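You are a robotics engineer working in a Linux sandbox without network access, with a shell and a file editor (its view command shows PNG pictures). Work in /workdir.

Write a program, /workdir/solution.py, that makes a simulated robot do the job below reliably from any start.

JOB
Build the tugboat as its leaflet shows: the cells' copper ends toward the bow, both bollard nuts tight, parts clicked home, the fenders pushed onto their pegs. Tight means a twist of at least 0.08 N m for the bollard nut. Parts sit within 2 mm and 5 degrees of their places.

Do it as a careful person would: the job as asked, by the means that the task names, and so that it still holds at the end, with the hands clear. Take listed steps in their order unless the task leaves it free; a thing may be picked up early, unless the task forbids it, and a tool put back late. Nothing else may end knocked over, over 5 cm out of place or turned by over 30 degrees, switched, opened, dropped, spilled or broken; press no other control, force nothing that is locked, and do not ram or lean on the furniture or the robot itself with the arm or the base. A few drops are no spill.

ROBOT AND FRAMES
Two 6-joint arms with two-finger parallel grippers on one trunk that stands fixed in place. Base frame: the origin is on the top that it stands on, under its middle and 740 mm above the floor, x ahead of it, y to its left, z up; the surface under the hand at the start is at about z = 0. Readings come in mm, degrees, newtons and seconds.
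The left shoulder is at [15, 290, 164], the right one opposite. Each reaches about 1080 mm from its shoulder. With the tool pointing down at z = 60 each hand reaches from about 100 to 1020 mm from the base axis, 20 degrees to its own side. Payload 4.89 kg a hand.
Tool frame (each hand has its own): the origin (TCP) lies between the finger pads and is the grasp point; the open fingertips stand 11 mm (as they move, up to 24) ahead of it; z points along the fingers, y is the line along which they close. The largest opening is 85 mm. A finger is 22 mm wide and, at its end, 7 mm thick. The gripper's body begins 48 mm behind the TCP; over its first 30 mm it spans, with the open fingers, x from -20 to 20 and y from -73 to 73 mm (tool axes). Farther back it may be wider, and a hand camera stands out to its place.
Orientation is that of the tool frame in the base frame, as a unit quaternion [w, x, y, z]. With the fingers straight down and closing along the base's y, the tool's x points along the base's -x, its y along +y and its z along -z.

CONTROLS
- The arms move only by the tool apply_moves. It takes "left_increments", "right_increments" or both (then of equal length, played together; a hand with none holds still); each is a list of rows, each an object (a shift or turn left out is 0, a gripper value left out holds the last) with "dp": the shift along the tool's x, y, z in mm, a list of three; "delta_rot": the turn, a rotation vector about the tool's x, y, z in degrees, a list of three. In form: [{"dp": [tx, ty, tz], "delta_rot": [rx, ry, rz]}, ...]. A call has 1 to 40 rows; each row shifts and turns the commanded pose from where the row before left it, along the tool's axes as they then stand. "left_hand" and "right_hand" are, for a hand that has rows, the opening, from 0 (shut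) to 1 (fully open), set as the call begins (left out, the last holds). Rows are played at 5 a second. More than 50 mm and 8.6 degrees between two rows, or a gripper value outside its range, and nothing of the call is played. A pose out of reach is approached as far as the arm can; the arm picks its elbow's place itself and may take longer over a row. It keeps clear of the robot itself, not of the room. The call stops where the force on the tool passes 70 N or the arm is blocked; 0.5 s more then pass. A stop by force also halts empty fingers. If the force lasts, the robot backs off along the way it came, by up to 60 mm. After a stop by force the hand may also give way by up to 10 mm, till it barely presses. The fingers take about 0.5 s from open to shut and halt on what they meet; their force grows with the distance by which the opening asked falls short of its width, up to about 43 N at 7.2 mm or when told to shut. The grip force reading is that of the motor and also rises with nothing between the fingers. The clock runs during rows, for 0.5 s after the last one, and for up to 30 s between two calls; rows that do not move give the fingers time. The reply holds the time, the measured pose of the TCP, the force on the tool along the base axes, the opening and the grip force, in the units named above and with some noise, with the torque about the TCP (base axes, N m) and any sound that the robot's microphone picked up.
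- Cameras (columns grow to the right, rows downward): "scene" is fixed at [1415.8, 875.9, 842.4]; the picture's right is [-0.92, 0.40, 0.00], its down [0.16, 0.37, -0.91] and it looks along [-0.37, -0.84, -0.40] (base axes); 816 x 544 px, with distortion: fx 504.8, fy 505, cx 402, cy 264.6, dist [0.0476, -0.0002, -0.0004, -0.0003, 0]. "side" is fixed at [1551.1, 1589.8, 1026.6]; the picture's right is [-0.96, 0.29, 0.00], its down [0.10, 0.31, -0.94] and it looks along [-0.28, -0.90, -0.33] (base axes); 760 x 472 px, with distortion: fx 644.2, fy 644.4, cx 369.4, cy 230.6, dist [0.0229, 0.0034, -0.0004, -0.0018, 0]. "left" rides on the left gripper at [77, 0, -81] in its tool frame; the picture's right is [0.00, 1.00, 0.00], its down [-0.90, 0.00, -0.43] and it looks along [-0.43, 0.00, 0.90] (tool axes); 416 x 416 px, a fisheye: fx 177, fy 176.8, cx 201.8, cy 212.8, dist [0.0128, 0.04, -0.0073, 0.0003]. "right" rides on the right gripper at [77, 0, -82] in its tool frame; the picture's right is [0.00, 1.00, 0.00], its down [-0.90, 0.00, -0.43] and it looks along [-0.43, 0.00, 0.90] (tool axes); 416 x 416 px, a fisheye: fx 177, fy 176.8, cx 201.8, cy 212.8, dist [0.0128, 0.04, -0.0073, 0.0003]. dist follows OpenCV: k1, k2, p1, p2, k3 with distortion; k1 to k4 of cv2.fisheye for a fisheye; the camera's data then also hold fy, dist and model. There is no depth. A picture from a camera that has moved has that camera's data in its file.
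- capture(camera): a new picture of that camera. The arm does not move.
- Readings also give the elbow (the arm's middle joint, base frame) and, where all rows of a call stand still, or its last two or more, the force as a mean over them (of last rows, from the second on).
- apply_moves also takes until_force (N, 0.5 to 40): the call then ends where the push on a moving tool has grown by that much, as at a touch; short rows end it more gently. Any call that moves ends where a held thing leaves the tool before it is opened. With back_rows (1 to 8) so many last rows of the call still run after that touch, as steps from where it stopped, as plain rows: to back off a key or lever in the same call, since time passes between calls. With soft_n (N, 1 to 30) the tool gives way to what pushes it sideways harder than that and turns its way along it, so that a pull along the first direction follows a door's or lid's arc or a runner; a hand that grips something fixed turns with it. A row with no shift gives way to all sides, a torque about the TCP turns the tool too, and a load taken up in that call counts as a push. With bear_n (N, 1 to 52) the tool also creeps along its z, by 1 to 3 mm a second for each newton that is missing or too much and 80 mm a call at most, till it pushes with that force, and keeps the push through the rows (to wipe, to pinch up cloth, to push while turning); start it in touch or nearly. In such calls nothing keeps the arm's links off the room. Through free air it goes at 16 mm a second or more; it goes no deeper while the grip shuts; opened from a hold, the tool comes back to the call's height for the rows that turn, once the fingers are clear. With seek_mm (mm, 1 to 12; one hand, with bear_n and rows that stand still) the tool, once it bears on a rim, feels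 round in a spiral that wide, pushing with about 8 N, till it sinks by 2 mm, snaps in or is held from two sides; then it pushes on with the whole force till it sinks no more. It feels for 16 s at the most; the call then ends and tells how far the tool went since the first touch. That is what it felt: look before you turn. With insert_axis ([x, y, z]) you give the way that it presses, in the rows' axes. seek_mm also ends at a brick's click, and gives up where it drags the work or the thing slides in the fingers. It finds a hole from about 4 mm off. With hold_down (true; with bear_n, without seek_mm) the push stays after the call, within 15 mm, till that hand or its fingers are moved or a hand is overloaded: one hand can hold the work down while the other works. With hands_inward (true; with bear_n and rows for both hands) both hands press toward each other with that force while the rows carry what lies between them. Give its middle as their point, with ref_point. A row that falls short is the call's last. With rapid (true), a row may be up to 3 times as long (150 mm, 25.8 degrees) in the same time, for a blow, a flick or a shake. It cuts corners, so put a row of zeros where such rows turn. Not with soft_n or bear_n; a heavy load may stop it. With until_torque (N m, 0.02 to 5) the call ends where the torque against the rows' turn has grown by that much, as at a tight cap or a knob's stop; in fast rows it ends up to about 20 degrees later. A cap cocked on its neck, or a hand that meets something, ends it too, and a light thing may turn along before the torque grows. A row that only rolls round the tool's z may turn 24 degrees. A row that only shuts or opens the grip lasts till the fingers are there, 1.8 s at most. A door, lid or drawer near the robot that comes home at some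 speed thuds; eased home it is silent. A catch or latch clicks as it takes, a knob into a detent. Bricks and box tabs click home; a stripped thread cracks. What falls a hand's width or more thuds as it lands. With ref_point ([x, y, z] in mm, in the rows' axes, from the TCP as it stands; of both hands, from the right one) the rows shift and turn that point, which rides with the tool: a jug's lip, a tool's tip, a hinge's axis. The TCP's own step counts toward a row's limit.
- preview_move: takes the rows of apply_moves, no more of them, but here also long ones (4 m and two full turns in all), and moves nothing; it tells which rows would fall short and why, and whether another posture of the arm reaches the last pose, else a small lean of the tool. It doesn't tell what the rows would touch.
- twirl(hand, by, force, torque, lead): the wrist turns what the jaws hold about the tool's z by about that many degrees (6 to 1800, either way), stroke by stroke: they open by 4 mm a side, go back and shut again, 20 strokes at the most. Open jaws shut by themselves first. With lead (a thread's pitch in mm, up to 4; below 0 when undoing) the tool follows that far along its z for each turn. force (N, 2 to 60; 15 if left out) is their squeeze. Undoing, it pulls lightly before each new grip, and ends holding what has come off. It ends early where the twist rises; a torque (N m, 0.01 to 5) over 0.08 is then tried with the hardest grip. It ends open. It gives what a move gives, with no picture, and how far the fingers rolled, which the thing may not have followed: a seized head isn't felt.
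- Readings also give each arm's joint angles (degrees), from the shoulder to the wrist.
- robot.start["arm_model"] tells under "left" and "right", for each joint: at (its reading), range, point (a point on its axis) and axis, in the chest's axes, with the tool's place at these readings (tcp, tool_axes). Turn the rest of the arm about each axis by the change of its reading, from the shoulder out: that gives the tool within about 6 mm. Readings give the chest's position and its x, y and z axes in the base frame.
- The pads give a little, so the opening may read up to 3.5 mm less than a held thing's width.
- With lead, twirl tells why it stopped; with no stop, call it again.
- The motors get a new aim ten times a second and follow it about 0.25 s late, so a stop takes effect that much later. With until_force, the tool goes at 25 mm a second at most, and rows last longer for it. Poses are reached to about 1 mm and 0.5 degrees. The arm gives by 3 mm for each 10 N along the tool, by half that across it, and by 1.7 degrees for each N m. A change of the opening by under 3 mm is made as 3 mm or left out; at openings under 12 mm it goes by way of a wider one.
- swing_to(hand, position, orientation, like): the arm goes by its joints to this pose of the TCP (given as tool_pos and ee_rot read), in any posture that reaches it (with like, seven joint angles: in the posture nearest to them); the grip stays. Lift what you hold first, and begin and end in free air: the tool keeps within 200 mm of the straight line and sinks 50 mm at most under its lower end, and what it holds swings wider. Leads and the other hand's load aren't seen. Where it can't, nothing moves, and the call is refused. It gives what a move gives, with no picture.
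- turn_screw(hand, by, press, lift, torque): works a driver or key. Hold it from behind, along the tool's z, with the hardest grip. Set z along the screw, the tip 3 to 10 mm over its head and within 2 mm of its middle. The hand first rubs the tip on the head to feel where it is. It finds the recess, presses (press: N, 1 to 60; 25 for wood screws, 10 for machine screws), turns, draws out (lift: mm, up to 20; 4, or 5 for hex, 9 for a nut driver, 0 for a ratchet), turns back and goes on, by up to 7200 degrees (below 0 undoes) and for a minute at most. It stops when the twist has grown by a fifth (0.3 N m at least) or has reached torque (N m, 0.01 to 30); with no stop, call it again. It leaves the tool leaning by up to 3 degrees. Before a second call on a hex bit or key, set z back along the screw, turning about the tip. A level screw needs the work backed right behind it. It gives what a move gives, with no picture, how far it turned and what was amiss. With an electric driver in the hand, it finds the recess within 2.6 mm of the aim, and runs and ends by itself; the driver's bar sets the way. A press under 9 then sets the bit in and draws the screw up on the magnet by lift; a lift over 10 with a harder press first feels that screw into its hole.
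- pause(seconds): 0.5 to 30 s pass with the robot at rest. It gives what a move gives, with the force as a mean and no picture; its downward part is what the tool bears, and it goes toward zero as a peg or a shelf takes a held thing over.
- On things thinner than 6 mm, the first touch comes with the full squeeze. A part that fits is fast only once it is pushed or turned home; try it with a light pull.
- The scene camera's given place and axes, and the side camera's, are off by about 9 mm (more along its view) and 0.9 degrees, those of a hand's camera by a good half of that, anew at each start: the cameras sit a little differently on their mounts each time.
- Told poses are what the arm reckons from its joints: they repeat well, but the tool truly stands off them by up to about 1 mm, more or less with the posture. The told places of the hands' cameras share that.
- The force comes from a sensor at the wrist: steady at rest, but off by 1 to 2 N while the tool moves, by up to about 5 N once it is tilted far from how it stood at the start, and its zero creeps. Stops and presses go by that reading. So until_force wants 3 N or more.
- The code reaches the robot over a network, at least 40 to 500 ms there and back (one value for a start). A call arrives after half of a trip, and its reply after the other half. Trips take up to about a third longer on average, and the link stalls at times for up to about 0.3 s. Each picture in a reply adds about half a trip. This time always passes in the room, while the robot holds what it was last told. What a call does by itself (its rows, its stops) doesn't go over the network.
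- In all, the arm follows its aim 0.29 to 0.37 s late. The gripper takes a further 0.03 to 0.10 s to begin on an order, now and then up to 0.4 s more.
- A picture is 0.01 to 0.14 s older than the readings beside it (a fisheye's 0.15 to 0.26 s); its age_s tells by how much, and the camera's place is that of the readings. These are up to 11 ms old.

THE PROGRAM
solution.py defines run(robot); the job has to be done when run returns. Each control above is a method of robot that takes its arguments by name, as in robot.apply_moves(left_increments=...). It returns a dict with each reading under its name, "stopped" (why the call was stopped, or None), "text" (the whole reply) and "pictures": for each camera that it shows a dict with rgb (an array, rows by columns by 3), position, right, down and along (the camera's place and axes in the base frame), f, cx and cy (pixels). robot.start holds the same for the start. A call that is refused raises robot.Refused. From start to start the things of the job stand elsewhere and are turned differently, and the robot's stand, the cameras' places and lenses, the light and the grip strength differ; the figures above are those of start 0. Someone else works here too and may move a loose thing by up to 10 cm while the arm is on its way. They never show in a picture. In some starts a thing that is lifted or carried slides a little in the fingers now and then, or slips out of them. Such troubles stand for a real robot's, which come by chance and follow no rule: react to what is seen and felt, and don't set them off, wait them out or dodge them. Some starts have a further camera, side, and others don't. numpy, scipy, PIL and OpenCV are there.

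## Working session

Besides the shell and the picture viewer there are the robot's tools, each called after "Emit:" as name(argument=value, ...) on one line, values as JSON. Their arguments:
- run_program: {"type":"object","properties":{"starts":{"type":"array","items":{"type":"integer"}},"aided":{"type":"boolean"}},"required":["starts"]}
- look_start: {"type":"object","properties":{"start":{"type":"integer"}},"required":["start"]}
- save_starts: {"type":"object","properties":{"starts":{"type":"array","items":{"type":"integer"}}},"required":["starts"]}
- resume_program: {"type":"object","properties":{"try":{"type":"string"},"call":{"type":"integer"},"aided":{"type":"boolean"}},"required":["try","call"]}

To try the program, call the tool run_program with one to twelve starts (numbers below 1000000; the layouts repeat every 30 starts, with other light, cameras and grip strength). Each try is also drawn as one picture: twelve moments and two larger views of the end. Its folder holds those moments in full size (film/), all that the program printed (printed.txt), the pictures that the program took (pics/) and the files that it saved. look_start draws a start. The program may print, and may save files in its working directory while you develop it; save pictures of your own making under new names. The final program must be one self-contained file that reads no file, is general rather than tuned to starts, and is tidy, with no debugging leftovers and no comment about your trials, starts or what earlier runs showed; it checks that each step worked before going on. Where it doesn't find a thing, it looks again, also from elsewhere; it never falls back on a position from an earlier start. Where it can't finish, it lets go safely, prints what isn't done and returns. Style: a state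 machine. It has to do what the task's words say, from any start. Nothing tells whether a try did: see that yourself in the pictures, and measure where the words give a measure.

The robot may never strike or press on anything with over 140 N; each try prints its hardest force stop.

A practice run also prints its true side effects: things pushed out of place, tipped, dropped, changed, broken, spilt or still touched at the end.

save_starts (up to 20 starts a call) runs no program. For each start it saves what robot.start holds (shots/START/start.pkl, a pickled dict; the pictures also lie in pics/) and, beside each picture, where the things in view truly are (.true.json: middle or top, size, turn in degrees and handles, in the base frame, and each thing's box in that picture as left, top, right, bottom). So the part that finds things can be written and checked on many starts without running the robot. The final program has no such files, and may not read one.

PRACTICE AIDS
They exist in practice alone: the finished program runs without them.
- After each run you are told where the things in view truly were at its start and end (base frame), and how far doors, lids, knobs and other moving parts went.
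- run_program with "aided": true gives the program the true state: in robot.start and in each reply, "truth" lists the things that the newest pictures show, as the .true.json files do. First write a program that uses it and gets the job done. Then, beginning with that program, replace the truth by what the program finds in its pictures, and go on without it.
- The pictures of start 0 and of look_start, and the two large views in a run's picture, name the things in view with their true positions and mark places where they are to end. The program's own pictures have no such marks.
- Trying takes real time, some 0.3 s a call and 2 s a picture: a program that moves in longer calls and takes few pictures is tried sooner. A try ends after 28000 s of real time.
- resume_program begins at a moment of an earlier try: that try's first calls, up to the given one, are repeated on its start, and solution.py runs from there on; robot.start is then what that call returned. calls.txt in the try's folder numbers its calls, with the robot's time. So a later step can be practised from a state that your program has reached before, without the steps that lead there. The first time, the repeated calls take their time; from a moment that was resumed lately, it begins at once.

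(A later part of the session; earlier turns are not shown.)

```bash
cd /workdir && sed -n 960,1440p solution.py
```

```text
            self.samples.append((seen, weight, view.cells(view.pixels(over[seen]))))

    def spots(self, kind, others, count=SPOTS):
        """The likeliest places for a kind of part: where its colours show, or edges on what should be bare."""
        areas = np.bincount(kind.shape.skin[:, 7].astype(int), kind.shape.skin[:, 6])[:ANY]
        paints = np.flatnonzero(areas > 0.1 * areas.sum())[:, None]
        sums = np.tile([-0.05, 0.05, 0, 0.05], (len(self.points), 1))
        for view, (seen, weight, cells) in zip(self.views, self.samples):
            odds, bare = view.odds(paints, cells, others).max(0).clip(-1), weight * view.bare(others)[cells]
            sums[seen] += np.column_stack([weight * odds, weight, bare * view.ridges[:, cells].max(0) / 255, bare])
        sums[:, 0] /= sums[:, 1]
        sums = cv2.GaussianBlur(sums.reshape(*self.size, 4), (0, 0), 0.33 * kind.shape.radius / GRID).reshape(-1, 4)
        merit = sums[:, 0] + 2.5 * sums[:, 2] / sums[:, 3]
        spots = []
        while len(spots) < count and merit.max() > -0.5:
            spots.append(self.points[merit.argmax()])
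            merit[np.linalg.norm((self.points - spots[-1])[:, :2], axis=1) < max(kind.shape.radius, 18)] = -9
        return spots


def rate(kind, pose, views, others):
    """What the pictures say for a part that lies so, and that as a share of the most they could."""
    total, most = scores(kind.shape, pose, views, others=others)
    middle = carry(pose, kind.shape.middle[None])
    buried = any(shape.distance(carry(inverse(place), middle))[0] < 0 for shape, place in others)
    total = total[0] - most * (unrest(kind, others)(pose, np.zeros((1, 6)))[0] + buried + by_leaflet(middle, others)[0])
    return total, total / (most + 20)


def polish(kind, pose, views, others, rough=1.0):
    spread = rough * np.array([2.5, 2.5, 2.5, 8, 8, 8]) * np.repeat([1, min(1, 25 / kind.shape.radius)], 3)
    return climb(kind.shape, pose, views, spread, others, cost=unrest(kind, others))


def guesses(kind, spot, views, others, kept):
    """Unlike poses in which a part may lie at a spot, each drawn onto the pictures."""
    reach = 6 + 0.3 * min(kind.shape.radius, 50)
    ticks = np.linspace(-reach, reach, 9)
    steps = np.array(list(itertools.product(ticks, ticks, (0,), (0,), (0,), (-10, 0, 10))))
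    around = spot + np.insert(circle((0, 0), 0.6 * kind.shape.radius, 8), 2, 0, axis=1)
    levels = np.unique(np.round(np.quantile(ground(around, others)[0], (0.15, 0.85)) / 4.5) * 4.5)
    trials = []
    for rest, level in itertools.product(restings(kind), levels):
        pose = shift(*spot[:2], level) @ rest
        total, _ = scores(kind.shape, pose, views[:3], steps, others)
        trials.append((total.max(), nudge(pose, steps[total.argmax()], carry(pose, kind.shape.middle))))
    picked = []
    for _, pose in sorted(trials, key=lambda trial: -trial[0]):
        if len(picked) < kept and all(mismatch(kind, pose, other) > 25 for other in picked):
            picked.append(pose)
    return [polish(kind, pose, views, others) for pose in picked]


def identify(kind, spot, views, others, expected):
    """The pose in which a part best explains the pictures of a spot, with its rating."""
    poses = guesses(kind, spot, views, others, 4)
    poses += [polish(kind, thing.pose, views, others) for thing in expected if thing.kind is kind]
    pose = max(poses, key=lambda pose: rate(kind, pose, views, others)[0])
    pose = polish(kind, pose, views, others, 0.6)
    return *rate(kind, pose, views, others), pose


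def recognise(kinds, spot, views, others, *expected):
    """For each of some kinds, the thing that explains the pictures of a spot, and its share against its rivals."""
    finds = [(identify(kind, spot, views, others, expected), kind) for kind in kinds]
    top = max(1, *(total for (total, _, _), _ in finds))
    return [(share * max(total / top, 0) ** 2, Thing(kind, pose)) for (total, share, pose), kind in finds]


def scrutinise(thing, views, others):
    """How a thing lies, from close views: its edges have to fit and its faces to be evenly coloured."""
    kind = thing.kind
    rough = guesses(kind, thing.middle * (1, 1, 0), views, others, 14)
    poses = [polish(kind, pose, views, others, 0.6) for pose in rough] + [thing.pose]
    best = max(poses, key=lambda pose: rate(kind, pose, views, others)[0])
    poses.append(polish(kind, end_for_end(kind, best), views, others, 0.6))
    totals = np.array([rate(kind, pose, views, others)[0] for pose in poses])
    blotches = np.array([blotchiness(kind.shape, pose, views, thing.middle, 1.4 * kind.shape.radius, others)
                         for pose in poses])
    return poses[np.argmax(totals / totals.max() - 5 * blotches / len(views))]


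def search(wanted, patch, others):
    """The likeliest things on a patch, up to the wanted number of each kind."""
    finds, tried = [], []

    def best(least):
        things = []
        for share, thing in sorted(finds, key=lambda find: -find[0]):
            room = sum(other.kind is thing.kind for other in things) < wanted[thing.kind]
            if share > least and room and not any(thing.overlaps(other) for other in things):
                things.append(thing)
        return things

    total = sum(wanted.values())
    ranked = itertools.zip_longest(*(patch.spots(kind, others) for kind in wanted))
    for spot in (spot for rank in ranked for spot in rank if spot is not None):
        views = nearest(patch.views, spot, 4)
        if len(best(1.8 * SURE)) < total and len(views) > 1 and all(np.linalg.norm(spot - s) > 12 for s in tried):
            tried.append(spot)
            finds += recognise(wanted, spot, views, others)
    return best(0.3 * SURE)


def take_stock(wanted, patch, mat, others):
    """Search the rack, then group by group, so that each find explains its part of the pictures."""
    racked = []
    for slot in RACK:
        views = nearest(patch.views, (mat @ slot)[:3, 3], 4)
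        pose = climb(FENDER.shape, mat @ slot, views, (1, 1, 1, 3, 3, 3), others)
        racked.append((rate(FENDER, pose, views, others)[1], pose))
    racked = sorted(racked, key=lambda find: -find[0])[:wanted[FENDER]]
    things = [Thing(FENDER, pose) for share, pose in racked if share > SURE]
    wanted = wanted - Counter({FENDER: len(things)})
    for group in ALIKE:
        known = others + [thing.placed for thing in things]
        things += search({kind: wanted[kind] for kind in group if wanted[kind]}, patch, known)
    return things


def level_out(thing, views, others):
    """The exact pose of a thing. One that lies nearly flat on level ground lies quite flat."""
    kind, pose = thing.kind, fit(thing.kind.shape, thing.pose, views, (1, 1, 1, 3, 3, 3), others)
    points = carry(pose, kind.shape.corners)
    levels, _ = ground(points, others)
    for guise, down in itertools.product(guises(kind, pose), unit(np.array(kind.downs, float))):
        below = guise[:3, :3] @ down
        if angle(below, -EZ) < 4.5 and np.ptp(levels) < 1 and abs(points[:, 2].min() - levels[0]) < 2.5:
            pose = nudge(guise, np.r_[0, 0, 0, np.degrees(np.cross(below, -EZ))], thing.middle)
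            pose = raised(pose, levels[0] - carry(pose, kind.shape.corners)[:, 2].min())
            return fit(kind.shape, pose, views, (1, 1, 0.1, 0.1, 0.1, 3), others)
    return pose


def balance(views, mat):
    """Learn a camera's colour cast from the green of the mat."""
    points = carry(mat, [(x, y, 0) for x in range(-140, 141, 10) for y in range(-300, 301, 10)])
    colours = np.concatenate([sample(view.smooth, view.pixels(points[view.shows(points)])) for view in views])
    tints = colours / (colours.mean(1, keepdims=True) + 1)
    tint = np.median(tints, axis=0)
    tint = np.median(tints[np.linalg.norm(tints - tint, axis=1) < 0.1], axis=0)
    views[0].camera.cast = tint / tint.mean() / MAT_TINT
    for view in views:
        vars(view).pop("colours", None)


def find_boat(kind, patch, others):
    """The pose of the boat, which stands level on the mat somewhere on a patch, or None."""
    steps = np.array(list(itertools.product(range(-40, 41, 10), range(-40, 41, 10), (0,), (0,), (0,), (-10, 0, 10))))
    shape, trials, views = kind.shape, [], patch.views
    for spot, yaw in itertools.product(patch.spots(kind, others, 3), range(0, 360, 30)):
        pose = shift(*spot[:2], MAT_TOP) @ turn(EZ, yaw)
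        total, _ = scores(shape, pose, views, steps, others)
        trials.append((total.max(), nudge(pose, steps[total.argmax()], carry(pose, shape.middle))))
    finds = []
    for _, pose in sorted(trials, key=lambda trial: -trial[0])[:4]:
        for reach in (15, 6):
            pose = climb(shape, pose, views, reach * np.array([1, 1, 0, 0, 0, 0.4]), others)
        total, most = scores(shape, pose, views, others=others)
        finds.append((total[0], total[0] > 0.42 * most, pose))
    _, sure, pose = max(finds, key=lambda find: find[0], default=(0, False, None))
    return pose if sure else None


def find_fixtures(hull, views):
    """The poses of the bench's front edge, the mat and the leaflet, sought round the hull."""
    others = [(HULL.shape, hull)]
    x, y = hull[:2, 3]
    for kind, pose, spread in ((WORKMAT, shift(x + 62, y, MAT_TOP), (20, 20, 0, 0, 0, 2)),
                               (BENCHTOP, shift(x + 260, y), (40, 0, 0, 0, 0, 2)),
                               (LEAFLET, shift(x - 135, y / 2), (20, 50, 0, 0, 0, 4))):
        for rough in (1, 1, 0.4):
            pose = climb(kind.shape, pose, views, rough * np.array(spread), others)
        others.append((kind.shape, pose))
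    return others

# ---------------------------------------------------------------------------------------------
# The arms
# ---------------------------------------------------------------------------------------------

UPPER_ARM, FOREARM, WRIST_LINK, WRIST_BACK, SIDESTEP = 425.0, 392.0, 100.0, 242.0, 134.0
GIVE = 0.27
DOWN = turn(EY, 180)
HAND_BALLS = np.array([(0, 0, -190, 42), (0, 0, -150, 42), (0, 0, -110, 45), (75, 0, -102, 28),
                       (-40, 0, -100, 27), (0, 40, -75, 36), (0, -40, -75, 36), (0, 0, -10, 40)], float)


class Trouble(Exception):
    """A step did not go as it should."""


class Slipped(Trouble):
    """A hand has lost what it held."""


class Strayed(Trouble):
    """The boat is not where it was."""


def stance(point, yaw, tilt=0.0, seen_at=(0, 0, 0)):
    """A pose of the tool that has a point at a place of its own frame. Tilt lowers the camera."""
    return shift(*point) @ turn(EZ, yaw) @ turn(EY, -tilt) @ DOWN @ shift(*-np.array(seen_at, float))


def slant(tool):
    return angle(tool[:3, 2], -EZ)


def way_in(tool):
    """The steepest way down that keeps to the plane of the pads."""
    return unit(tool[2, 1] * tool[:3, 1] - EZ)


def gap(shape, pose, others, limit):
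    """How far a placed shape is from other (shape, pose) pairs, if that is under the limit."""
    least, corners = limit, carry(pose, shape.corners)
    low, high = corners.min(0) - limit, corners.max(0) + limit
    for other, place in others:
        theirs = carry(place, other.corners)
        if (theirs.min(0) < high).all() and (theirs.max(0) > low).all():
            points = carry(inverse(pose) @ place, other.cloud)
            near = ((points > shape.corners.min(0) - limit) & (points < shape.corners.max(0) + limit)).all(1)
            least = min(least, shape.distance(points[near]).min(initial=limit))
            near = ((corners > theirs.min(0) - limit) & (corners < theirs.max(0) + limit)).all(1)
            least = min(least, other.distance(carry(inverse(place), corners[near])).min(initial=limit))
    return least


class Hand:
    """One arm with its gripper and camera, and its latest readings."""

    def __init__(self, name, side, start):
        self.name, self.side, self.camera = name, side, Camera()
        self.base = np.add(start["arm_model"][name]["point"][0], start["chest position"])
        self.load = self.grasp = None
        self.read(start)

    def read(self, reply):
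        w, *xyz = reply[f"{self.name}_ee_rot"]
        self.pose = shift(*reply[f"{self.name}_tool_pos"])
        self.pose[:3, :3] = Rotation.from_quat([*xyz, w]).as_matrix()
        self.opening = reply[f"{self.name}_grip_width"]
        self.force = np.array(reply[f"{self.name}_contact_force"])

    def posture(self, tool, spare=8.0):
        """The wrist's roll and balls that cover the arm at a pose, or None where it has no reach to spare."""
        wrist = tool[:3, 3] - WRIST_BACK * tool[:3, 2] - self.base
        if np.hypot(*wrist[:2]) < 2 * SIDESTEP:
            return None
        swing = np.arctan2(wrist[1], wrist[0]) + self.side * np.arcsin(SIDESTEP / np.hypot(*wrist[:2]))
        ahead, left = np.array([np.cos(swing), np.sin(swing), 0]), np.array([-np.sin(swing), np.cos(swing), 0])
        link = np.cross(tool[:3, 2], left)
        knuckle = wrist - WRIST_LINK * unit(link)
        reach = np.hypot(knuckle @ ahead, knuckle[2])
        if np.linalg.norm(link) < 0.45 or not 200 < reach < UPPER_ARM + FOREARM - spare:
            return None
        lift = np.arctan2(knuckle[2], knuckle @ ahead) + np.arccos(
            (reach ** 2 + UPPER_ARM ** 2 - FOREARM ** 2) / (2 * reach * UPPER_ARM))
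        elbow, inward = UPPER_ARM * (np.cos(lift) * ahead + np.sin(lift) * EZ), -self.side * SIDESTEP * left
        limbs = ((0.7 * inward, 1.18 * inward, 66, 3), (1.03 * inward, 1.03 * inward + elbow, 66, 18),
                 (1.1 * inward + elbow, elbow, 58, 3), (elbow, knuckle - inward, 40, 10),
                 (knuckle - 1.1 * inward, knuckle + 0.1 * inward, 48, 5),
                 (1.1 * knuckle - 0.1 * wrist, 1.1 * wrist - 0.1 * knuckle, 47, 4))
        balls = [np.linspace([*(self.base + a), r], [*(self.base + b), r], n) for a, b, r, n in limbs]
        balls.append(np.column_stack([carry(tool, HAND_BALLS[:, :3]), HAND_BALLS[:, 3]]))
        return heading([-tool[:3, 0] @ link, -tool[:3, 1] @ link]), np.concatenate(balls)

    def line(self, start, goal, step, turning=8.0):
        """Poses on the straight way between two, rolled the way that the wrist's range allows."""
        swing = unit(np.cross(start[:3, 2], goal[:3, 2])) * angle(start[:3, 2], goal[:3, 2])
        twist = spin(inverse(turn(swing, 1) @ start) @ goal)[2]

        def at(share):
            pose = turn(swing, share) @ start @ turn(EZ, twist * share)
            pose[:3, 3] = start[:3, 3] + share * (goal - start)[:3, 3]
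            return pose

        rolls = [posture[0] for posture in map(self.posture, map(at, np.linspace(0, 1, 5))) if posture]
        if rolls:
            twist += np.unwrap(rolls, period=360)[-1] - rolls[-1]
        count = max(np.linalg.norm((goal - start)[:3, 3]) / step, np.hypot(np.linalg.norm(swing), twist) / turning)
        return [at(share) for share in np.linspace(0, 1, int(count) + 2)[1:]]


class Body:
    """The robot's moves, and the room that they need."""

    def __init__(self, robot):
        self.robot = robot
        self.left, self.right = Hand("left", 1, robot.start), Hand("right", -1, robot.start)
        self.hands = self.left, self.right
        self.clicked = False

    def other(self, hand):
        return self.right if hand is self.left else self.left

    def note(self, reply):
        for hand in self.hands:
            hand.read(reply)
        for sound in re.findall("snap|click|pop", str(reply.get("heard"))):
            self.clicked = sound != "pop"
        lost = "left the tool" in (reply["stopped"] or "")
        for hand in self.hands:
            if hand.load and (lost or hand.opening < 0.7 * hand.grasp.width - 2.5):
                raise Slipped(f"the {hand.load.kind.name} slipped out of the fingers")
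        return reply["stopped"]

    def play(self, hand, path, opening=None, **options):
        """Lead a hand through poses. Returns why it was stopped, or None."""
        steps = [inverse(a) @ b for a, b in zip([hand.pose] + path, path)]
        rows = [{"dp": np.round(s[:3, 3], 4).tolist(), "delta_rot": np.round(spin(s), 4).tolist()} for s in steps]
        if opening is not None:
            options[f"{hand.name}_hand"] = float(np.clip(opening / WIDEST, 0, 1))
        for first in range(0, len(rows), 40):
            options[f"{hand.name}_increments"] = rows[first:first + 40]
            stopped = self.note(self.robot.apply_moves(**options))
            if stopped:
                return stopped
        return None

    def still(self, hand, rows=1, opening=None, **options):
        return self.play(hand, [hand.pose] * rows, opening, **options)

    def go(self, hand, path, opening=None):
        stopped = self.play(hand, path + path[-1:], opening)
        if stopped or np.linalg.norm((hand.pose - path[-1])[:3, 3]) > 20:
            raise Trouble(stopped or f"the {hand.name} hand fell short")

    def settle(self, hand, goal, within=0.3):
        """Get to a nearby pose as exactly as the arm can."""
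        for _ in range(4):
            miss = inverse(goal) @ hand.pose
            if np.linalg.norm(miss[:3, 3]) < within and abs(spin(miss)).max() < 0.7 * within:
                break
            self.go(hand, hand.line(hand.pose, goal, 15))

    def lift(self, hand, by):
        """Draw a hand straight up, also from where it bears on something."""
        goal = raised(hand.pose, by)
        for _ in range(2):
            if goal[2, 3] - hand.pose[2, 3] > 3:
                self.play(hand, hand.line(hand.pose, goal, 8) + [goal])

    def feel(self, hand, goal, force=4.0):
        """Go slowly toward a pose. Returns whether something was met on the way."""
        return bool(self.play(hand, hand.line(hand.pose, goal, 4, 2), until_force=force))

    def bear(self, hand, way, force, **options):
        """Push a way with a force."""
        axis = np.round(way @ hand.pose[:3, :3], 4).tolist()
        return self.still(hand, 12, bear_n=force, insert_axis=axis, **options)

    def ease(self, hand, way, zero):
        """Take a push off again, so that the arm doesn't spring when the fingers open."""
        for _ in range(3):
            push = (zero - hand.force) @ way
            if push > 6:
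                goal = shift(*-GIVE * push * way) @ hand.pose
                self.play(hand, hand.line(hand.pose, goal, 4) + [goal])

    def snap(self, hand):
        picture = self.robot.capture(camera=hand.name)["pictures"][hand.name]
        return View(picture, hand.camera, hand.pose, hand.opening)

# ---------------------------------------------------------------------------------------------
# What is known to be on the bench, and getting about over it
# ---------------------------------------------------------------------------------------------

CRUISE, FARTHEST_ACROSS = 62.0, 270.0
LENS = (77, 0, -81)
BOARD = turn(EY, 30) @ shift(77.5, 0, -135), (3, 210, 150)
PROP = turn(EY, -17) @ shift(152, 0, -106), (3, 125, 108)


def from_board(points):
    """How far points of the leaflet's frame are from its board and the prop behind that."""
    return np.min([np.linalg.norm(np.maximum(np.abs(carry(frame, points)) - half, 0), axis=1)
                   for frame, half in (BOARD, PROP)], axis=0)


class Shop(Body):
    """The robot among the things that it has seen."""

    def __init__(self, robot):
        super().__init__(robot)
        self.boat = None
        self.fixtures = {}
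        self.loose = []

    def others(self, *without):
        things = [self.boat, *self.fixtures.values(), *self.loose]
        return [thing.placed for thing in things if thing and thing not in without]

    def arm_gap(self, hand, tool, caution=1.0, slid=0.0):
        """How far the arm, but for the fingers, keeps from the leaflet slid so far. Minus infinity out of reach."""
        posture = hand.posture(tool, 10 + 35 * caution)
        if posture is None or abs(posture[0]) > 175 - 10 * caution or hand.side * tool[1, 3] < -FARTHEST_ACROSS:
            return -np.inf
        if LEAFLET not in self.fixtures:
            return np.inf
        centres, radii = posture[1][:, :3], posture[1][:, 3]
        arm = slice(-len(HAND_BALLS))
        by_boat = np.linalg.norm((centres - self.boat.pose[:3, 3])[:, :2], axis=1) < 120
        if (centres[:, 2] - radii < np.where(by_boat, self.boat.kind.shape.corners[:, 2].max() + 25, 60))[arm].any():
            return -np.inf
        return (from_board(carry(inverse(self.fixtures[LEAFLET].pose), centres) - slid * EY) - radii)[:-1].min()

    def apart(self, hand, tool, theirs):
        """How far the arms keep from each other with their tools at these poses."""
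        postures = hand.posture(tool), self.other(hand).posture(theirs)
        if None in postures:
            return np.inf
        (_, a), (_, b) = postures
        return (cdist(a[:, :3], b[:, :3]) - a[:, 3:] - b[:, 3]).min()

    def free_way(self, hand, start, goal, opening):
        """The corners of a way up, across and down to a pose, or None. A part is carried as low as can be."""
        shapes = [(gripper(round(opening)), np.eye(4))] + ([hand.load.placed] if hand.load else [])
        floor, others = CRUISE * (np.linalg.norm((goal - start)[:2, 3]) > 70 and not hand.load), self.others()
        allowed = min(5.0, *(self.arm_gap(hand, tool, 0) - 3 for tool in (start, goal)))

        def clear(tool):
            return (self.arm_gap(hand, tool, 0.1) > allowed and self.apart(hand, tool, self.other(hand).pose) > 8
                    and all(carry(tool @ place, shape.corners)[:, 2].min() > floor
                            and gap(shape, tool @ place, others, 14) > 12 for shape, place in shapes))

        for level in min(start[2, 3], goal[2, 3]) + np.arange(0, 450, 15):
            up, over = (raised(pose, max(level - pose[2, 3], 0)) for pose in (start, goal))
            if clear(up) and clear(over) and all(map(clear, hand.line(up, over, 30))):
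                return [up, over, goal]
        return None

    def travel(self, hand, goal, opening=None):
        """Go to a pose by a free way, if need be by way of the hand's own side of the bench."""
        wide = hand.opening if opening is None else opening
        ways = [self.free_way(hand, hand.pose, goal, wide)]
        if None in ways:
            via = stance((470, hand.side * 220, 300), 0)
            ways = [self.free_way(hand, hand.pose, via, wide), self.free_way(hand, via, goal, wide)]
        if None in ways:
            raise Trouble(f"no free way for the {hand.name} hand")
        step = 22 if hand.load else 45
        for up, over, end in ways:
            if up[2, 3] > hand.pose[2, 3] + 1:
                self.go(hand, hand.line(hand.pose, up, step))
            down = [over] + hand.line(over, end, step) if over[2, 3] > end[2, 3] + 1 else []
            self.go(hand, hand.line(hand.pose, over, step) + down, opening)

    def home(self, hand, slid=0.0):
        """The arm's room and the pose as far to its own side as the leaflet allows, also when slid so far."""
        homes = [stance((x, hand.side * y, z), 0) for x, y, z in (
            (480, 500, 300), (500, 440, 380), (520, 390, 460), (540, 350, 520), (520, 310, 540))]
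        rooms = [min(self.arm_gap(hand, home), self.arm_gap(hand, home, slid=slid), 25) for home in homes]
        return max(rooms), homes[np.argmax(rooms)]

    def park(self, hand, slid=0.0):
        _, home = self.home(hand, slid)
        if np.linalg.norm((hand.pose - home)[:3, 3]) > 10:
            self.travel(hand, home)

    def vantage(self, hand, point, tool, others):
        """A pose to look at a point from: the one given, or that leant or raised to where there is room."""
        leans = [turn(EZ, 0)] + [turn(axis, by) for by in (10, 20, 30)
                                 for axis in (-EY, hand.side * EX, unit(hand.side * EX - EY))]
        for height, lean in itertools.product((0, 30, 70), leans):
            leant = shift(*point + height * EZ) @ lean @ shift(*-point) @ tool
            eye = carry(leant, LENS)
            if self.arm_gap(hand, leant) > 10 and gap(gripper(WIDEST), leant, self.others(), 14) > 12 and (
                    sight(eye, unit(point - eye)[None], others)[0][0] > np.linalg.norm(point - eye) - 8):
                return leant
        return None

    def look(self, hand, aims, past=()):
        """Pictures from such poses as there is room for, with a free sight past some things.

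        An aim holds the arguments of stance.
        """
        self.park(self.other(hand))
        views = []
        for aim in aims:
            tool = self.vantage(hand, np.array(aim[0], float), stance(*aim), past)
```

```bash
cd /workdir && sed -n 1440,1880p solution.py
```

```text
            tool = self.vantage(hand, np.array(aim[0], float), stance(*aim), past)
            if tool is not None:
                self.travel(hand, tool, WIDEST)
                views.append(self.snap(hand))
        return views

# ---------------------------------------------------------------------------------------------
# Choosing how to hold a part
# ---------------------------------------------------------------------------------------------

STEEPEST = 56.0
DETOUR, TURN_OVER, AGAIN = 14.0, 40.0, 10.0
OPEN_TO_LEAVE = 6


@dataclass(eq=False)
class Grasp:
    """The tool's pose in a part's frame, the fingers' width on it and before, and its riskiness."""
    tool: np.ndarray
    width: int
    opening: int
    cost: float = 0.0


@functools.lru_cache(maxsize=None)
def grasps(kind):
    found = []
    for (point, axis, width), sign in itertools.product(kind.grips, (1, -1)):
        frame, across = shift(*point), np.roll(axis, 1)
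        frame[:3, :3] = np.column_stack([np.cross(sign * axis, across), sign * axis, across])
        by_ends = kind.round and axis is EZ
        for degrees in np.arange(0, 15 if by_ends else 360, 7.5):
            turned = frame @ turn(EY, degrees)
            for depth, aside, spare in itertools.product((3, 4.5, 7, 11), (0, 4, -4, 7, -7), (12, 6)):
                cost = 10 / depth + 0.04 * aside ** 2 + 0.5 * (12 - spare) + 3 * by_ends
                found.append(Grasp(turned @ shift(aside, 0, depth - tip_lead(width)), width, width + spare, cost))
    return found


def leaning(poses, options, most=STEEPEST):
    """The cost of the tool's lean, for each pose of a part and each grasp."""
    upward = np.array(poses)[:, 2, :3] @ np.array([grasp.tool[:3, 2] for grasp in options]).T
    degrees = np.degrees(np.arccos(np.clip(-upward, -1, 1)))
    return np.where(degrees <= most, 0.05 * degrees + 0.0015 * degrees ** 2, np.inf)


def lowest(poses, options):
    """How high the lowest fingertip corner stands, for each pose of a part and each grasp."""
    tips = np.array([[(x, y * (grasp.width / 2 + 4), tip_lead(grasp.width), 1) for x in (-11, 11) for y in (-1, 1)]
                     for grasp in options])
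    tools = [grasp.tool for grasp in options]
    return np.einsum("pi,gij,gkj->pgk", np.array(poses)[:, 2], tools, tips, optimize=True).min(2)


def lack(room):
    """The cost of having so little room."""
    return np.where(room > -0.5, 1.5 * np.maximum(3 - room, 0) ** 2, np.inf)


def fall(rests, options):
    """From how high a part has to be let go for the fingers to keep off the mat, and the cost."""
    height = np.maximum(3 - lowest(rests, options), 0)
    return height, np.where(height < 7.5, height, np.inf) + leaning(rests, options)


def detours(seat):
    """Each way to lay a part down, with the cost of the quarter turns that it then still needs."""
    kind, found = seat.kind, []
    for down in kind.downs:
        rest = resting(kind, down, 0)
        up = min((guise[2, :3] for guise in guises(kind, seat.pose)), key=lambda up: angle(rest[2, :3], up))
        hinged = kind.round or any(abs(axis @ up) + abs(axis @ rest[2, :3]) < 0.3 for _, axis, _ in kind.grips)
        found.append((DETOUR + TURN_OVER * (round(angle(rest[2, :3], up) / 90) + (not hinged)), guises(kind, rest)))
    return found


def outlook(seat, pose, floor):
    """For each grasp of a lying part, the least costs of taking it so, of then seating it and of laying it down."""
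    options, poses = grasps(seat.kind), guises(seat.kind, pose)
    picks = (leaning(poses, options) + lack(lowest(poses, options) - floor)).min(0)
    direct = leaning(guises(seat.kind, seat.pose), options, seat.lean).min(0)
    later = np.min([cost + fall(rests, options)[1].min(0) for cost, rests in detours(seat)], axis=0)
    return picks + [grasp.cost for grasp in options], direct, later


def sequels(seat, rest):
    """A few unlike grasps that best get a part on from the way that it lies."""
    picks, *onward = outlook(seat, rest, 0)
    costs, found = picks + np.minimum(*onward), {}
    for index in np.argsort(costs)[:np.count_nonzero(costs < costs.min() + 12)]:
        grasp = grasps(seat.kind)[index]
        found.setdefault(tuple(np.round(2 * grasp.tool[:3, :3]).ravel()), grasp)
    return list(found.values())[:4]


def squeeze(tool, width, opening, way, others):
    """The cost of the room that the hand lacks at a pose and on its way there."""
    room = min(3.0, carry(tool, gripper(width).corners)[:, 2].min())
    for wide, back in ((width, 0), (opening, 0), (opening, 12), (opening, 35)):
        if room > -0.5:
            room = min(room, gap(gripper(wide), shift(*-back * way) @ tool, others, 3))
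    return float(lack(room))


class Planner(Shop):
    """Weighs hands, grasps and places against each other."""

    def __init__(self, robot):
        super().__init__(robot)
        self.shunned, self.bumps, self.known_backings = [], [], {}
        self.laid = 0

    def strain(self, hand, tool):
        """The cost of a pose to an arm. Poses like one that led to trouble cost more."""
        room = self.arm_gap(hand, tool)
        if room < 4:
            return np.inf
        failures = sum(who is hand and np.linalg.norm((tool - old)[:3, 3]) < 30
                       and np.linalg.norm(spin(inverse(old) @ tool)) < 25 for who, old in self.shunned)
        across = -hand.side * tool[1, 3]
        return max(0.0, 15 - room) + 0.004 * max(0.0, across) + 0.05 * max(0.0, across - 200) + 8 * failures

    def easiest(self, hand, grasp, poses, limit, hindrance, most=STEEPEST):
        """Of some poses of a part, the one at which a hand holds it most easily, with the cost."""
        leans, best = leaning(poses, [grasp], most)[:, 0], (np.inf, None)
        tools = [pose @ grasp.tool for pose in poses]
        costs = [lean + self.strain(hand, tool) if lean < limit else np.inf for lean, tool in zip(leans, tools)]
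        for index in np.argsort(costs, kind="stable"):
            if costs[index] >= min(limit, best[0]) - 0.05:
                break
            cost = costs[index] + hindrance(poses[index], tools[index])
            if cost < min(limit, best[0]):
                best = cost, poses[index]
        return best

    def picking(self, hand, grasp, part, limit):
        others = self.others(part)

        def hindrance(pose, tool):
            if gap(gripper(grasp.opening), tool, [part.placed], 2) < 1.5:
                return np.inf
            return squeeze(tool, grasp.width, grasp.opening, way_in(tool), others) + 12 * abs(tool[2, 1])

        return self.easiest(hand, grasp, guises(part.kind, part.pose), limit, hindrance)

    def seating(self, hand, grasp, seat, others, limit):
        way = self.boat.pose[:3, :3] @ seat.way

        def hindrance(pose, tool):
            cost = squeeze(tool, grasp.width, grasp.width + OPEN_TO_LEAVE, way, others)
            return cost + self.backing(hand, tool, seat)[0] if seat.kind is FENDER and cost < limit else cost

        return self.easiest(hand, grasp, guises(seat.kind, self.boat.pose @ seat.pose), limit, hindrance, seat.lean)

    def backings(self, helper, seat):
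        """The poses in which a hand's shut fingers back the peg opposite a fender's, with their costs."""
        key = helper, seat, self.boat.pose.tobytes(), self.fixtures[LEAFLET].pose.tobytes()
        if key not in self.known_backings:
            peg = self.boat.pose @ shift(*seat.pose[:3, 3] * (1, 0, 1) + (PEG_END + 1) * seat.way - EZ)
            tips = gripper(0).corners[gripper(0).corners[:, 2] > tip_lead(0) - 11]
            found = self.known_backings[key] = []
            for tilt, lean, roll in itertools.product((5, 15, 25), (-20, 0, 20, 40), (0, 90, 180, 270)):
                tool = turn(EY, helper.side * lean) @ stance((0, 0, 0), heading(-seat.way), tilt) @ turn(EZ, roll)
                out = carry(tool, tips) @ seat.way
                pose = peg @ tool @ shift(*-tips[out < out.min() + 0.3].mean(0))
                cost = self.strain(helper, pose) + 0.02 * (tilt + abs(lean))
                if cost < np.inf and gap(gripper(0), pose, self.others(*self.loose), 1) > 0:
                    found.append((cost + float(lack(gap(gripper(0), raised(pose, 25), self.others(), 3))), pose))
            found.sort(key=lambda backing: backing[0])
        return self.known_backings[key]

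    def backing(self, hand, tool, seat):
        """The best pose for the other hand to back the boat in while a fender is pushed on, with its cost."""
        best = np.inf, None
        for cost, pose in self.backings(self.other(hand), seat):
            if cost < best[0]:
                room = min(self.apart(hand, tool, pose), self.apart(hand, raised(tool, 30), pose))
                cost += 0.5 * max(0.0, 25 - room)
                best = (cost, pose) if room > 8 and cost < best[0] else best
        return best

    def free_spots(self, hand, near, others):
        """The roomiest places on the mat that a hand gets to easily: near a point at first, then near the boat."""
        near = self.boat.pose[:3, 3] if self.laid else near
        ticks = [np.arange(-half - 6, half + 9, 6) for half in MAT_HALF]
        points = carry(self.fixtures[WORKMAT].pose, list(itertools.product(*ticks, [0.0])))
        free = np.abs(ground(points, others)[0] - MAT_TOP) < 0.7
        for bump in self.bumps:
            free &= np.linalg.norm((points - bump)[:, :2], axis=1) > 35
        room = 6 * cv2.distanceTransform(free.reshape(len(ticks[0]), -1).astype(np.uint8), cv2.DIST_L2, 5).ravel()
        merit, spots = np.minimum(room, 60) - 0.04 * np.linalg.norm(points - near, axis=1), []
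        merit[room < 20] = -np.inf
        while len(spots) < 4 and merit.max() > -np.inf:
            spot = points[merit.argmax()]
            merit[np.linalg.norm(points - spot, axis=1) < 45] = -np.inf
            if self.strain(hand, stance(spot + 30 * EZ, 0)) < 1:
                spots.append(spot)
        return spots

    def retaking(self, part, options):
        """The cost of taking a part that has been laid down, with the easiest of some grasps."""
        least = TURN_OVER - DETOUR
        for grasp, hand in itertools.product(options, self.hands):
            least = min(least, self.picking(hand, grasp, part, least)[0])
        return least

    def laying(self, hand, grasp, seat, spots, others, limit, foresee=False):
        """The best place and way to lay a part down, so as to take it anew."""
        def hindrance(pose, tool):
            if gap(seat.kind.shape, raised(pose, 6), others, 5) < 4.5 or abs(tool[2, 1]) > 0.2:
                return np.inf
            cost = squeeze(tool, grasp.width, grasp.width + OPEN_TO_LEAVE, -EZ, others)
            if foresee and cost < np.inf:
                cost += self.retaking(Thing(seat.kind, raised(pose, -height)), options)
            return cost

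        best = np.inf, None
        for cost, rests in sorted(detours(seat), key=lambda detour: detour[0]):
            heights, costs = (column[:, 0] for column in fall(rests, [grasp]))
            height, rest = heights[costs.argmin()], rests[costs.argmin()]
            options = sequels(seat, rest) if foresee else []
            for rank, spot in enumerate(spots):
                extra = cost + height + 0.3 * rank + AGAIN * self.laid
                if extra - height + costs.min() < min(limit, best[0]):
                    poses = [shift(*spot + height * EZ) @ turn(EZ, yaw) @ rest for yaw in range(0, 360, 30)]
                    own, pose = self.easiest(hand, grasp, poses, min(limit, best[0]) - extra, hindrance)
                    best = best if pose is None else (extra + own, pose)
        return best

    def choose_grasp(self, part, seat):
        """The hand, the grasp and the part's matching pose that get it to its seat most easily, or None."""
        options, others = grasps(part.kind), self.others(part)
        around = part.middle + np.insert(circle((0, 0), 12, 8), 2, 0, axis=1)
        floor = min(carry(part.pose, part.kind.shape.corners)[:, 2].min(), ground(around, others)[0].min())
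        picks, direct, later = outlook(seat, part.pose, floor)
        spots = {hand: self.free_spots(hand, part.middle, others) for hand in self.hands}
        hands = sorted(self.hands, key=lambda hand: -hand.side * part.middle[1])
        bounds = np.concatenate([picks + direct, picks + later + AGAIN * self.laid])
        best, plan = 150.0 + AGAIN * self.laid, None
        for index in np.argsort(bounds):
            if bounds[index] > best - 0.3:
                break
            grasp, onward = options[index % len(options)], bounds[index] - picks[index % len(options)]
            for hand in hands:
                cost, pose = self.picking(hand, grasp, part, best - grasp.cost - onward)
                left = best - grasp.cost - cost
                if pose is not None:
                    cost += grasp.cost + (self.seating(hand, grasp, seat, others, left) if index < len(options) else
                                          self.laying(hand, grasp, seat, spots[hand], others, left))[0]
                if cost < best:
                    best, plan = cost, (hand, grasp, pose)
        return plan

    def way_out(self, part):
        """The level direction away from what stands closest to a part, or else toward the mat's middle."""
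        shape, ticks = part.kind.shape, np.linspace(-1, 1, 31) * (part.kind.shape.radius + 25)
        points = part.middle + list(itertools.product(ticks, ticks, [0.0]))
        walls = points[ground(points, self.others(part))[0] > carry(part.pose, shape.corners)[:, 2].min() + 3]
        weights = (3 + np.maximum(shape.distance(carry(inverse(part.pose), walls)), 0)) ** -3.0
        inward = unit(self.fixtures[WORKMAT].pose[:3, 3] - part.middle)
        return unit((weights @ unit(part.middle - walls) + 1e-3 * inward) * (1, 1, 0))

    def nudging(self, part):
        """The hand, the pose and the stroke with which shut fingers get a part clear of what hems it in.

        They push it from behind or, where there is no room for that, roll it by its top.
        """
        shape, others, out = part.kind.shape, self.others(part), heading(self.way_out(part))
        top = np.append(part.middle[:2], ground(part.middle[None], [part.placed])[0])
        best, plan = np.inf, None
        for swerve in (0, -40, 40, -80, 80):
            frame = shift(*top) @ turn(EZ, out + swerve)
            if gap(shape, shift(*12 * frame[:3, 0] + 2 * EZ) @ part.pose, others, 2) < 0 and swerve:
                continue
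            x, y, z = carry(inverse(frame) @ part.pose, shape.cloud).T
            tries = [(-sink, roll, x[(abs(y) < 13) & (z > -sink - 1)].min() - half, sink, 22)
                     for roll, half in ((0, 13), (90, 10), (180, 13), (270, 10)) for sink in (6, 3.5)]
            tries += [(12, roll, -back, 4, 14 + 2 * back) for roll in (0, 180) for back in (4, 0, -3) if not swerve]
            for hand, tilt, (cost, roll, start, sink, stroke) in itertools.product(self.hands, (0, -15, 15), tries):
                tool = frame @ stance((start, 0, -sink), roll, tilt, (0, 0, tip_lead(0)))
                cost += 0.3 * abs(swerve) + 0.2 * (abs(tilt) - stroke) + self.strain(hand, tool)
                for share in (0, 1):
                    if cost < best:
                        cost += lack(gap(gripper(0), shift(*share * stroke * frame[:3, 0]) @ tool, others, 3))
                if cost < best:
                    best, plan = cost, (hand, tool, stroke * frame[:3, 0])
        if plan is None:
            raise Trouble(f"no way to take the {part.kind.name}")
        return plan

# ---------------------------------------------------------------------------------------------
# The state machine
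# ---------------------------------------------------------------------------------------------

MOST_SETBACKS = 16
LIGHT_PUSH, FIRM_PUSH, HARDEST_PUSH = 15.0, 30.0, 50.0
NUT_PITCH, NUT_TORQUE, NUT_LEAD = 1.5, 0.14, 20.5


class Builder(Planner):
    """Each state is a method that does one step, checks it and returns the next state."""

    def __init__(self, robot):
        super().__init__(robot)
        self.todo = list(SEATS)
        self.setbacks = self.surveys = self.presses = self.fumbles = self.proud = 0
        self.hand = self.part = self.fitted = self.pushed = self.doubted = self.attempt = None
        self.last_seen = None
        self.wide, self.leaflet_home = [], None
        self.hindered = self.tight = self.sought = self.inspected = False
        self.resume = self.wake

    @property
    def seat(self):
        return self.todo[0]

    @property
    def way(self):
        return self.boat.pose[:3, :3] @ self.seat.way

    @property
    def wanted(self):
        return Counter(seat.kind for seat in self.todo)

    def boat_but(self, seats):
        return boat_with([seat for seat in SEATS if seat not in seats])

    def handy(self, point):
        """The hand that gets over a point more easily."""
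        return min(self.hands, key=lambda hand: (self.strain(hand, stance(point + 55 * EZ, 0))
                                                 + 0.3 * (hand is not self.hand), -hand.side * point[1]))

    def close_ups(self, point, back, past, slants=((-80, 22), (0, -10), (80, 22))):
        """Pictures of a place from several sides, taken by the hand that gets there best."""
        hand = self.hand = self.handy(point)
        slants = sorted(slants, reverse=bool(heading(-hand.pose[:2, 0]) > 0))
        views = self.look(hand, [(point, yaw, tilt, (5, 0, back)) for yaw, tilt in slants], past)
        if len(views) < 2:
            views += self.look(hand, [(point, yaw, 0, (60, 0, back + 30)) for yaw in (-45, 45)])
        if len(views) < 2:
            raise Trouble("there is no room to look")
        return views

    def track_boat(self, views, shape, others):
        """Bring the boat's pose up to date."""
        finds = []
        for reach in (1, 4, 10, 35):
            pose = climb(shape, self.boat.pose, views, reach * np.array([1, 1, 0, 0, 0, 0.6]), others, 3 + reach // 4)
            pose = fit(shape, pose, views, (1, 1, 0.02, 0.01, 0.01, 1), others)
            total, most = scores(shape, pose, views, others=others)
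            finds.append((total[0] * (1 - 0.001 * reach), most, pose))
            total, most, pose = max(finds, key=lambda find: find[0])
            if reach >= 10 and total > (0.2 if self.sought else 0.4) * most:
                self.boat.pose = pose
                return
        raise Strayed("the boat is not where it was")

    def seated_tool(self, back=0.0):
        """Where the tool is when the part in it stands so far short of its seat."""
        return shift(*-back * self.way) @ self.boat.pose @ self.fitted @ self.hand.grasp.tool

    def shortfall(self):
        return float((self.seated_tool() - self.hand.pose)[:3, 3] @ self.way)

    def let_go(self, hand, way=-EZ):
        """Open the fingers a little and draw them away, first back along the way that they came."""
        load, hand.load = hand.load, None
        self.still(hand, 2, hand.grasp.width + OPEN_TO_LEAVE)
        part = Thing(load.kind, hand.pose @ load.pose)
        if way[2] > -0.5:
            self.go(hand, hand.line(hand.pose, shift(*-16 * way) @ hand.pose, 5))
        self.lift(hand, 30)
        return part

    def slide_leaflet(self, to):
        """Push the leaflet along its length with shut fingers till it stands at some y, and see that it does."""
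        leaflet = self.fixtures[LEAFLET]
        for tolerance in (10, 15, 15):
            start, by = leaflet.pose, to - leaflet.pose[1, 3]
            if abs(by) < tolerance:
                return
            hand = self.right if by > 0 else self.left
            tool = shift(-72, hand.side * 210, 130) @ turn(EY, 35) @ stance(
                (0, 0, 0), -90 * hand.side, -10, (-11, 0, tip_lead(0) - 18))
            beside = shift(y=18 * hand.side) @ tool
            self.park(self.other(hand), by)
            self.travel(hand, start @ beside @ shift(z=-60), 0)
            self.feel(hand, start @ beside)
            self.feel(hand, start @ shift(y=by) @ tool, 25)
            leaflet.pose = start @ shift(y=(inverse(start) @ hand.pose - tool)[1, 3])
            for pose in (beside, beside @ shift(z=-60)):
                self.go(hand, hand.line(hand.pose, leaflet.pose @ pose, 15))
            views = self.look(hand, [((x, leaflet.pose[1, 3] + hand.side * y, 300), 0, -30)
                                     for x, y in ((460, 150), (500, 0))])
            for rough in (1, 1, 0.4):
                leaflet.pose = climb(LEAFLET.shape, leaflet.pose, views, rough * np.array([15, 45, 0, 0, 0, 4]))
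        if abs(to - leaflet.pose[1, 3]) > 25:
            raise Trouble("the leaflet does not slide")

    # Getting to know the bench

    def wake(self):
        for hand in self.hands:
            self.go(hand, hand.line(hand.pose, raised(hand.pose, max(340 - hand.pose[2, 3], 1)), 45))
        for hand in sorted(self.hands, key=lambda hand: -hand.side * hand.pose[1, 3]):
            self.travel(hand, stance((500, hand.side * 240, 340), 0), WIDEST)
        return self.find_hull

    def find_hull(self):
        """Find the hull and the things round it roughly, from high up."""
        for x in (0, 60, -50):
            self.wide = []
            for hand in self.hands:
                for place, tilt in (((540 + x, hand.side * 180, 260), 0), ((440 + x, hand.side * 240, 300), -30)):
                    self.travel(hand, stance(place, 0, tilt))
                    self.wide.append(self.snap(hand))
            pose = find_boat(HULL, Patch(self.wide, (500, 0), (250, 400), []), [])
            if pose is not None:
                self.boat = Thing(HULL, pose)
                self.note_fixtures()
                return self.calibrate
        raise Trouble("the hull is nowhere to be seen")

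    def note_fixtures(self):
        for hand in self.hands:
            balance([view for view in self.wide if view.camera is hand.camera], shift(*self.boat.pose[:3, 3] + 62 * EX))
        found = find_fixtures(self.boat.pose, self.wide)[1:]
        self.fixtures = {kind: Thing(kind, pose) for kind, (_, pose) in zip((WORKMAT, BENCHTOP, LEAFLET), found)}

    def calibrate(self):
        """Learn how each camera sits on its hand, from views all round the hull."""
        for hand in self.hands:
            point = self.boat.pose[:3, 3] + 30 * EZ
            views = self.look(hand, [(point, -hand.side * yaw, tilt, seen_at) for yaw, tilt, seen_at in (
                (-80, 0, (30, 0, 85)), (0, 20, (10, 30, 95)), (0, -20, (50, -40, 105)), (90, 0, (0, 0, 80)),
                (80, 10, (80, 40, 95)), (130, -20, (20, -30, 90)), (170, 15, (60, 0, 110)))])
            if len(views) < 4:
                raise Trouble("there is no room to look at the hull")
            self.boat.pose = calibrate(HULL.shape, self.boat.pose, views)
            if rate(HULL, self.boat.pose, views, [])[1] < 0.5:
                raise Trouble("the views of the hull do not agree")
```

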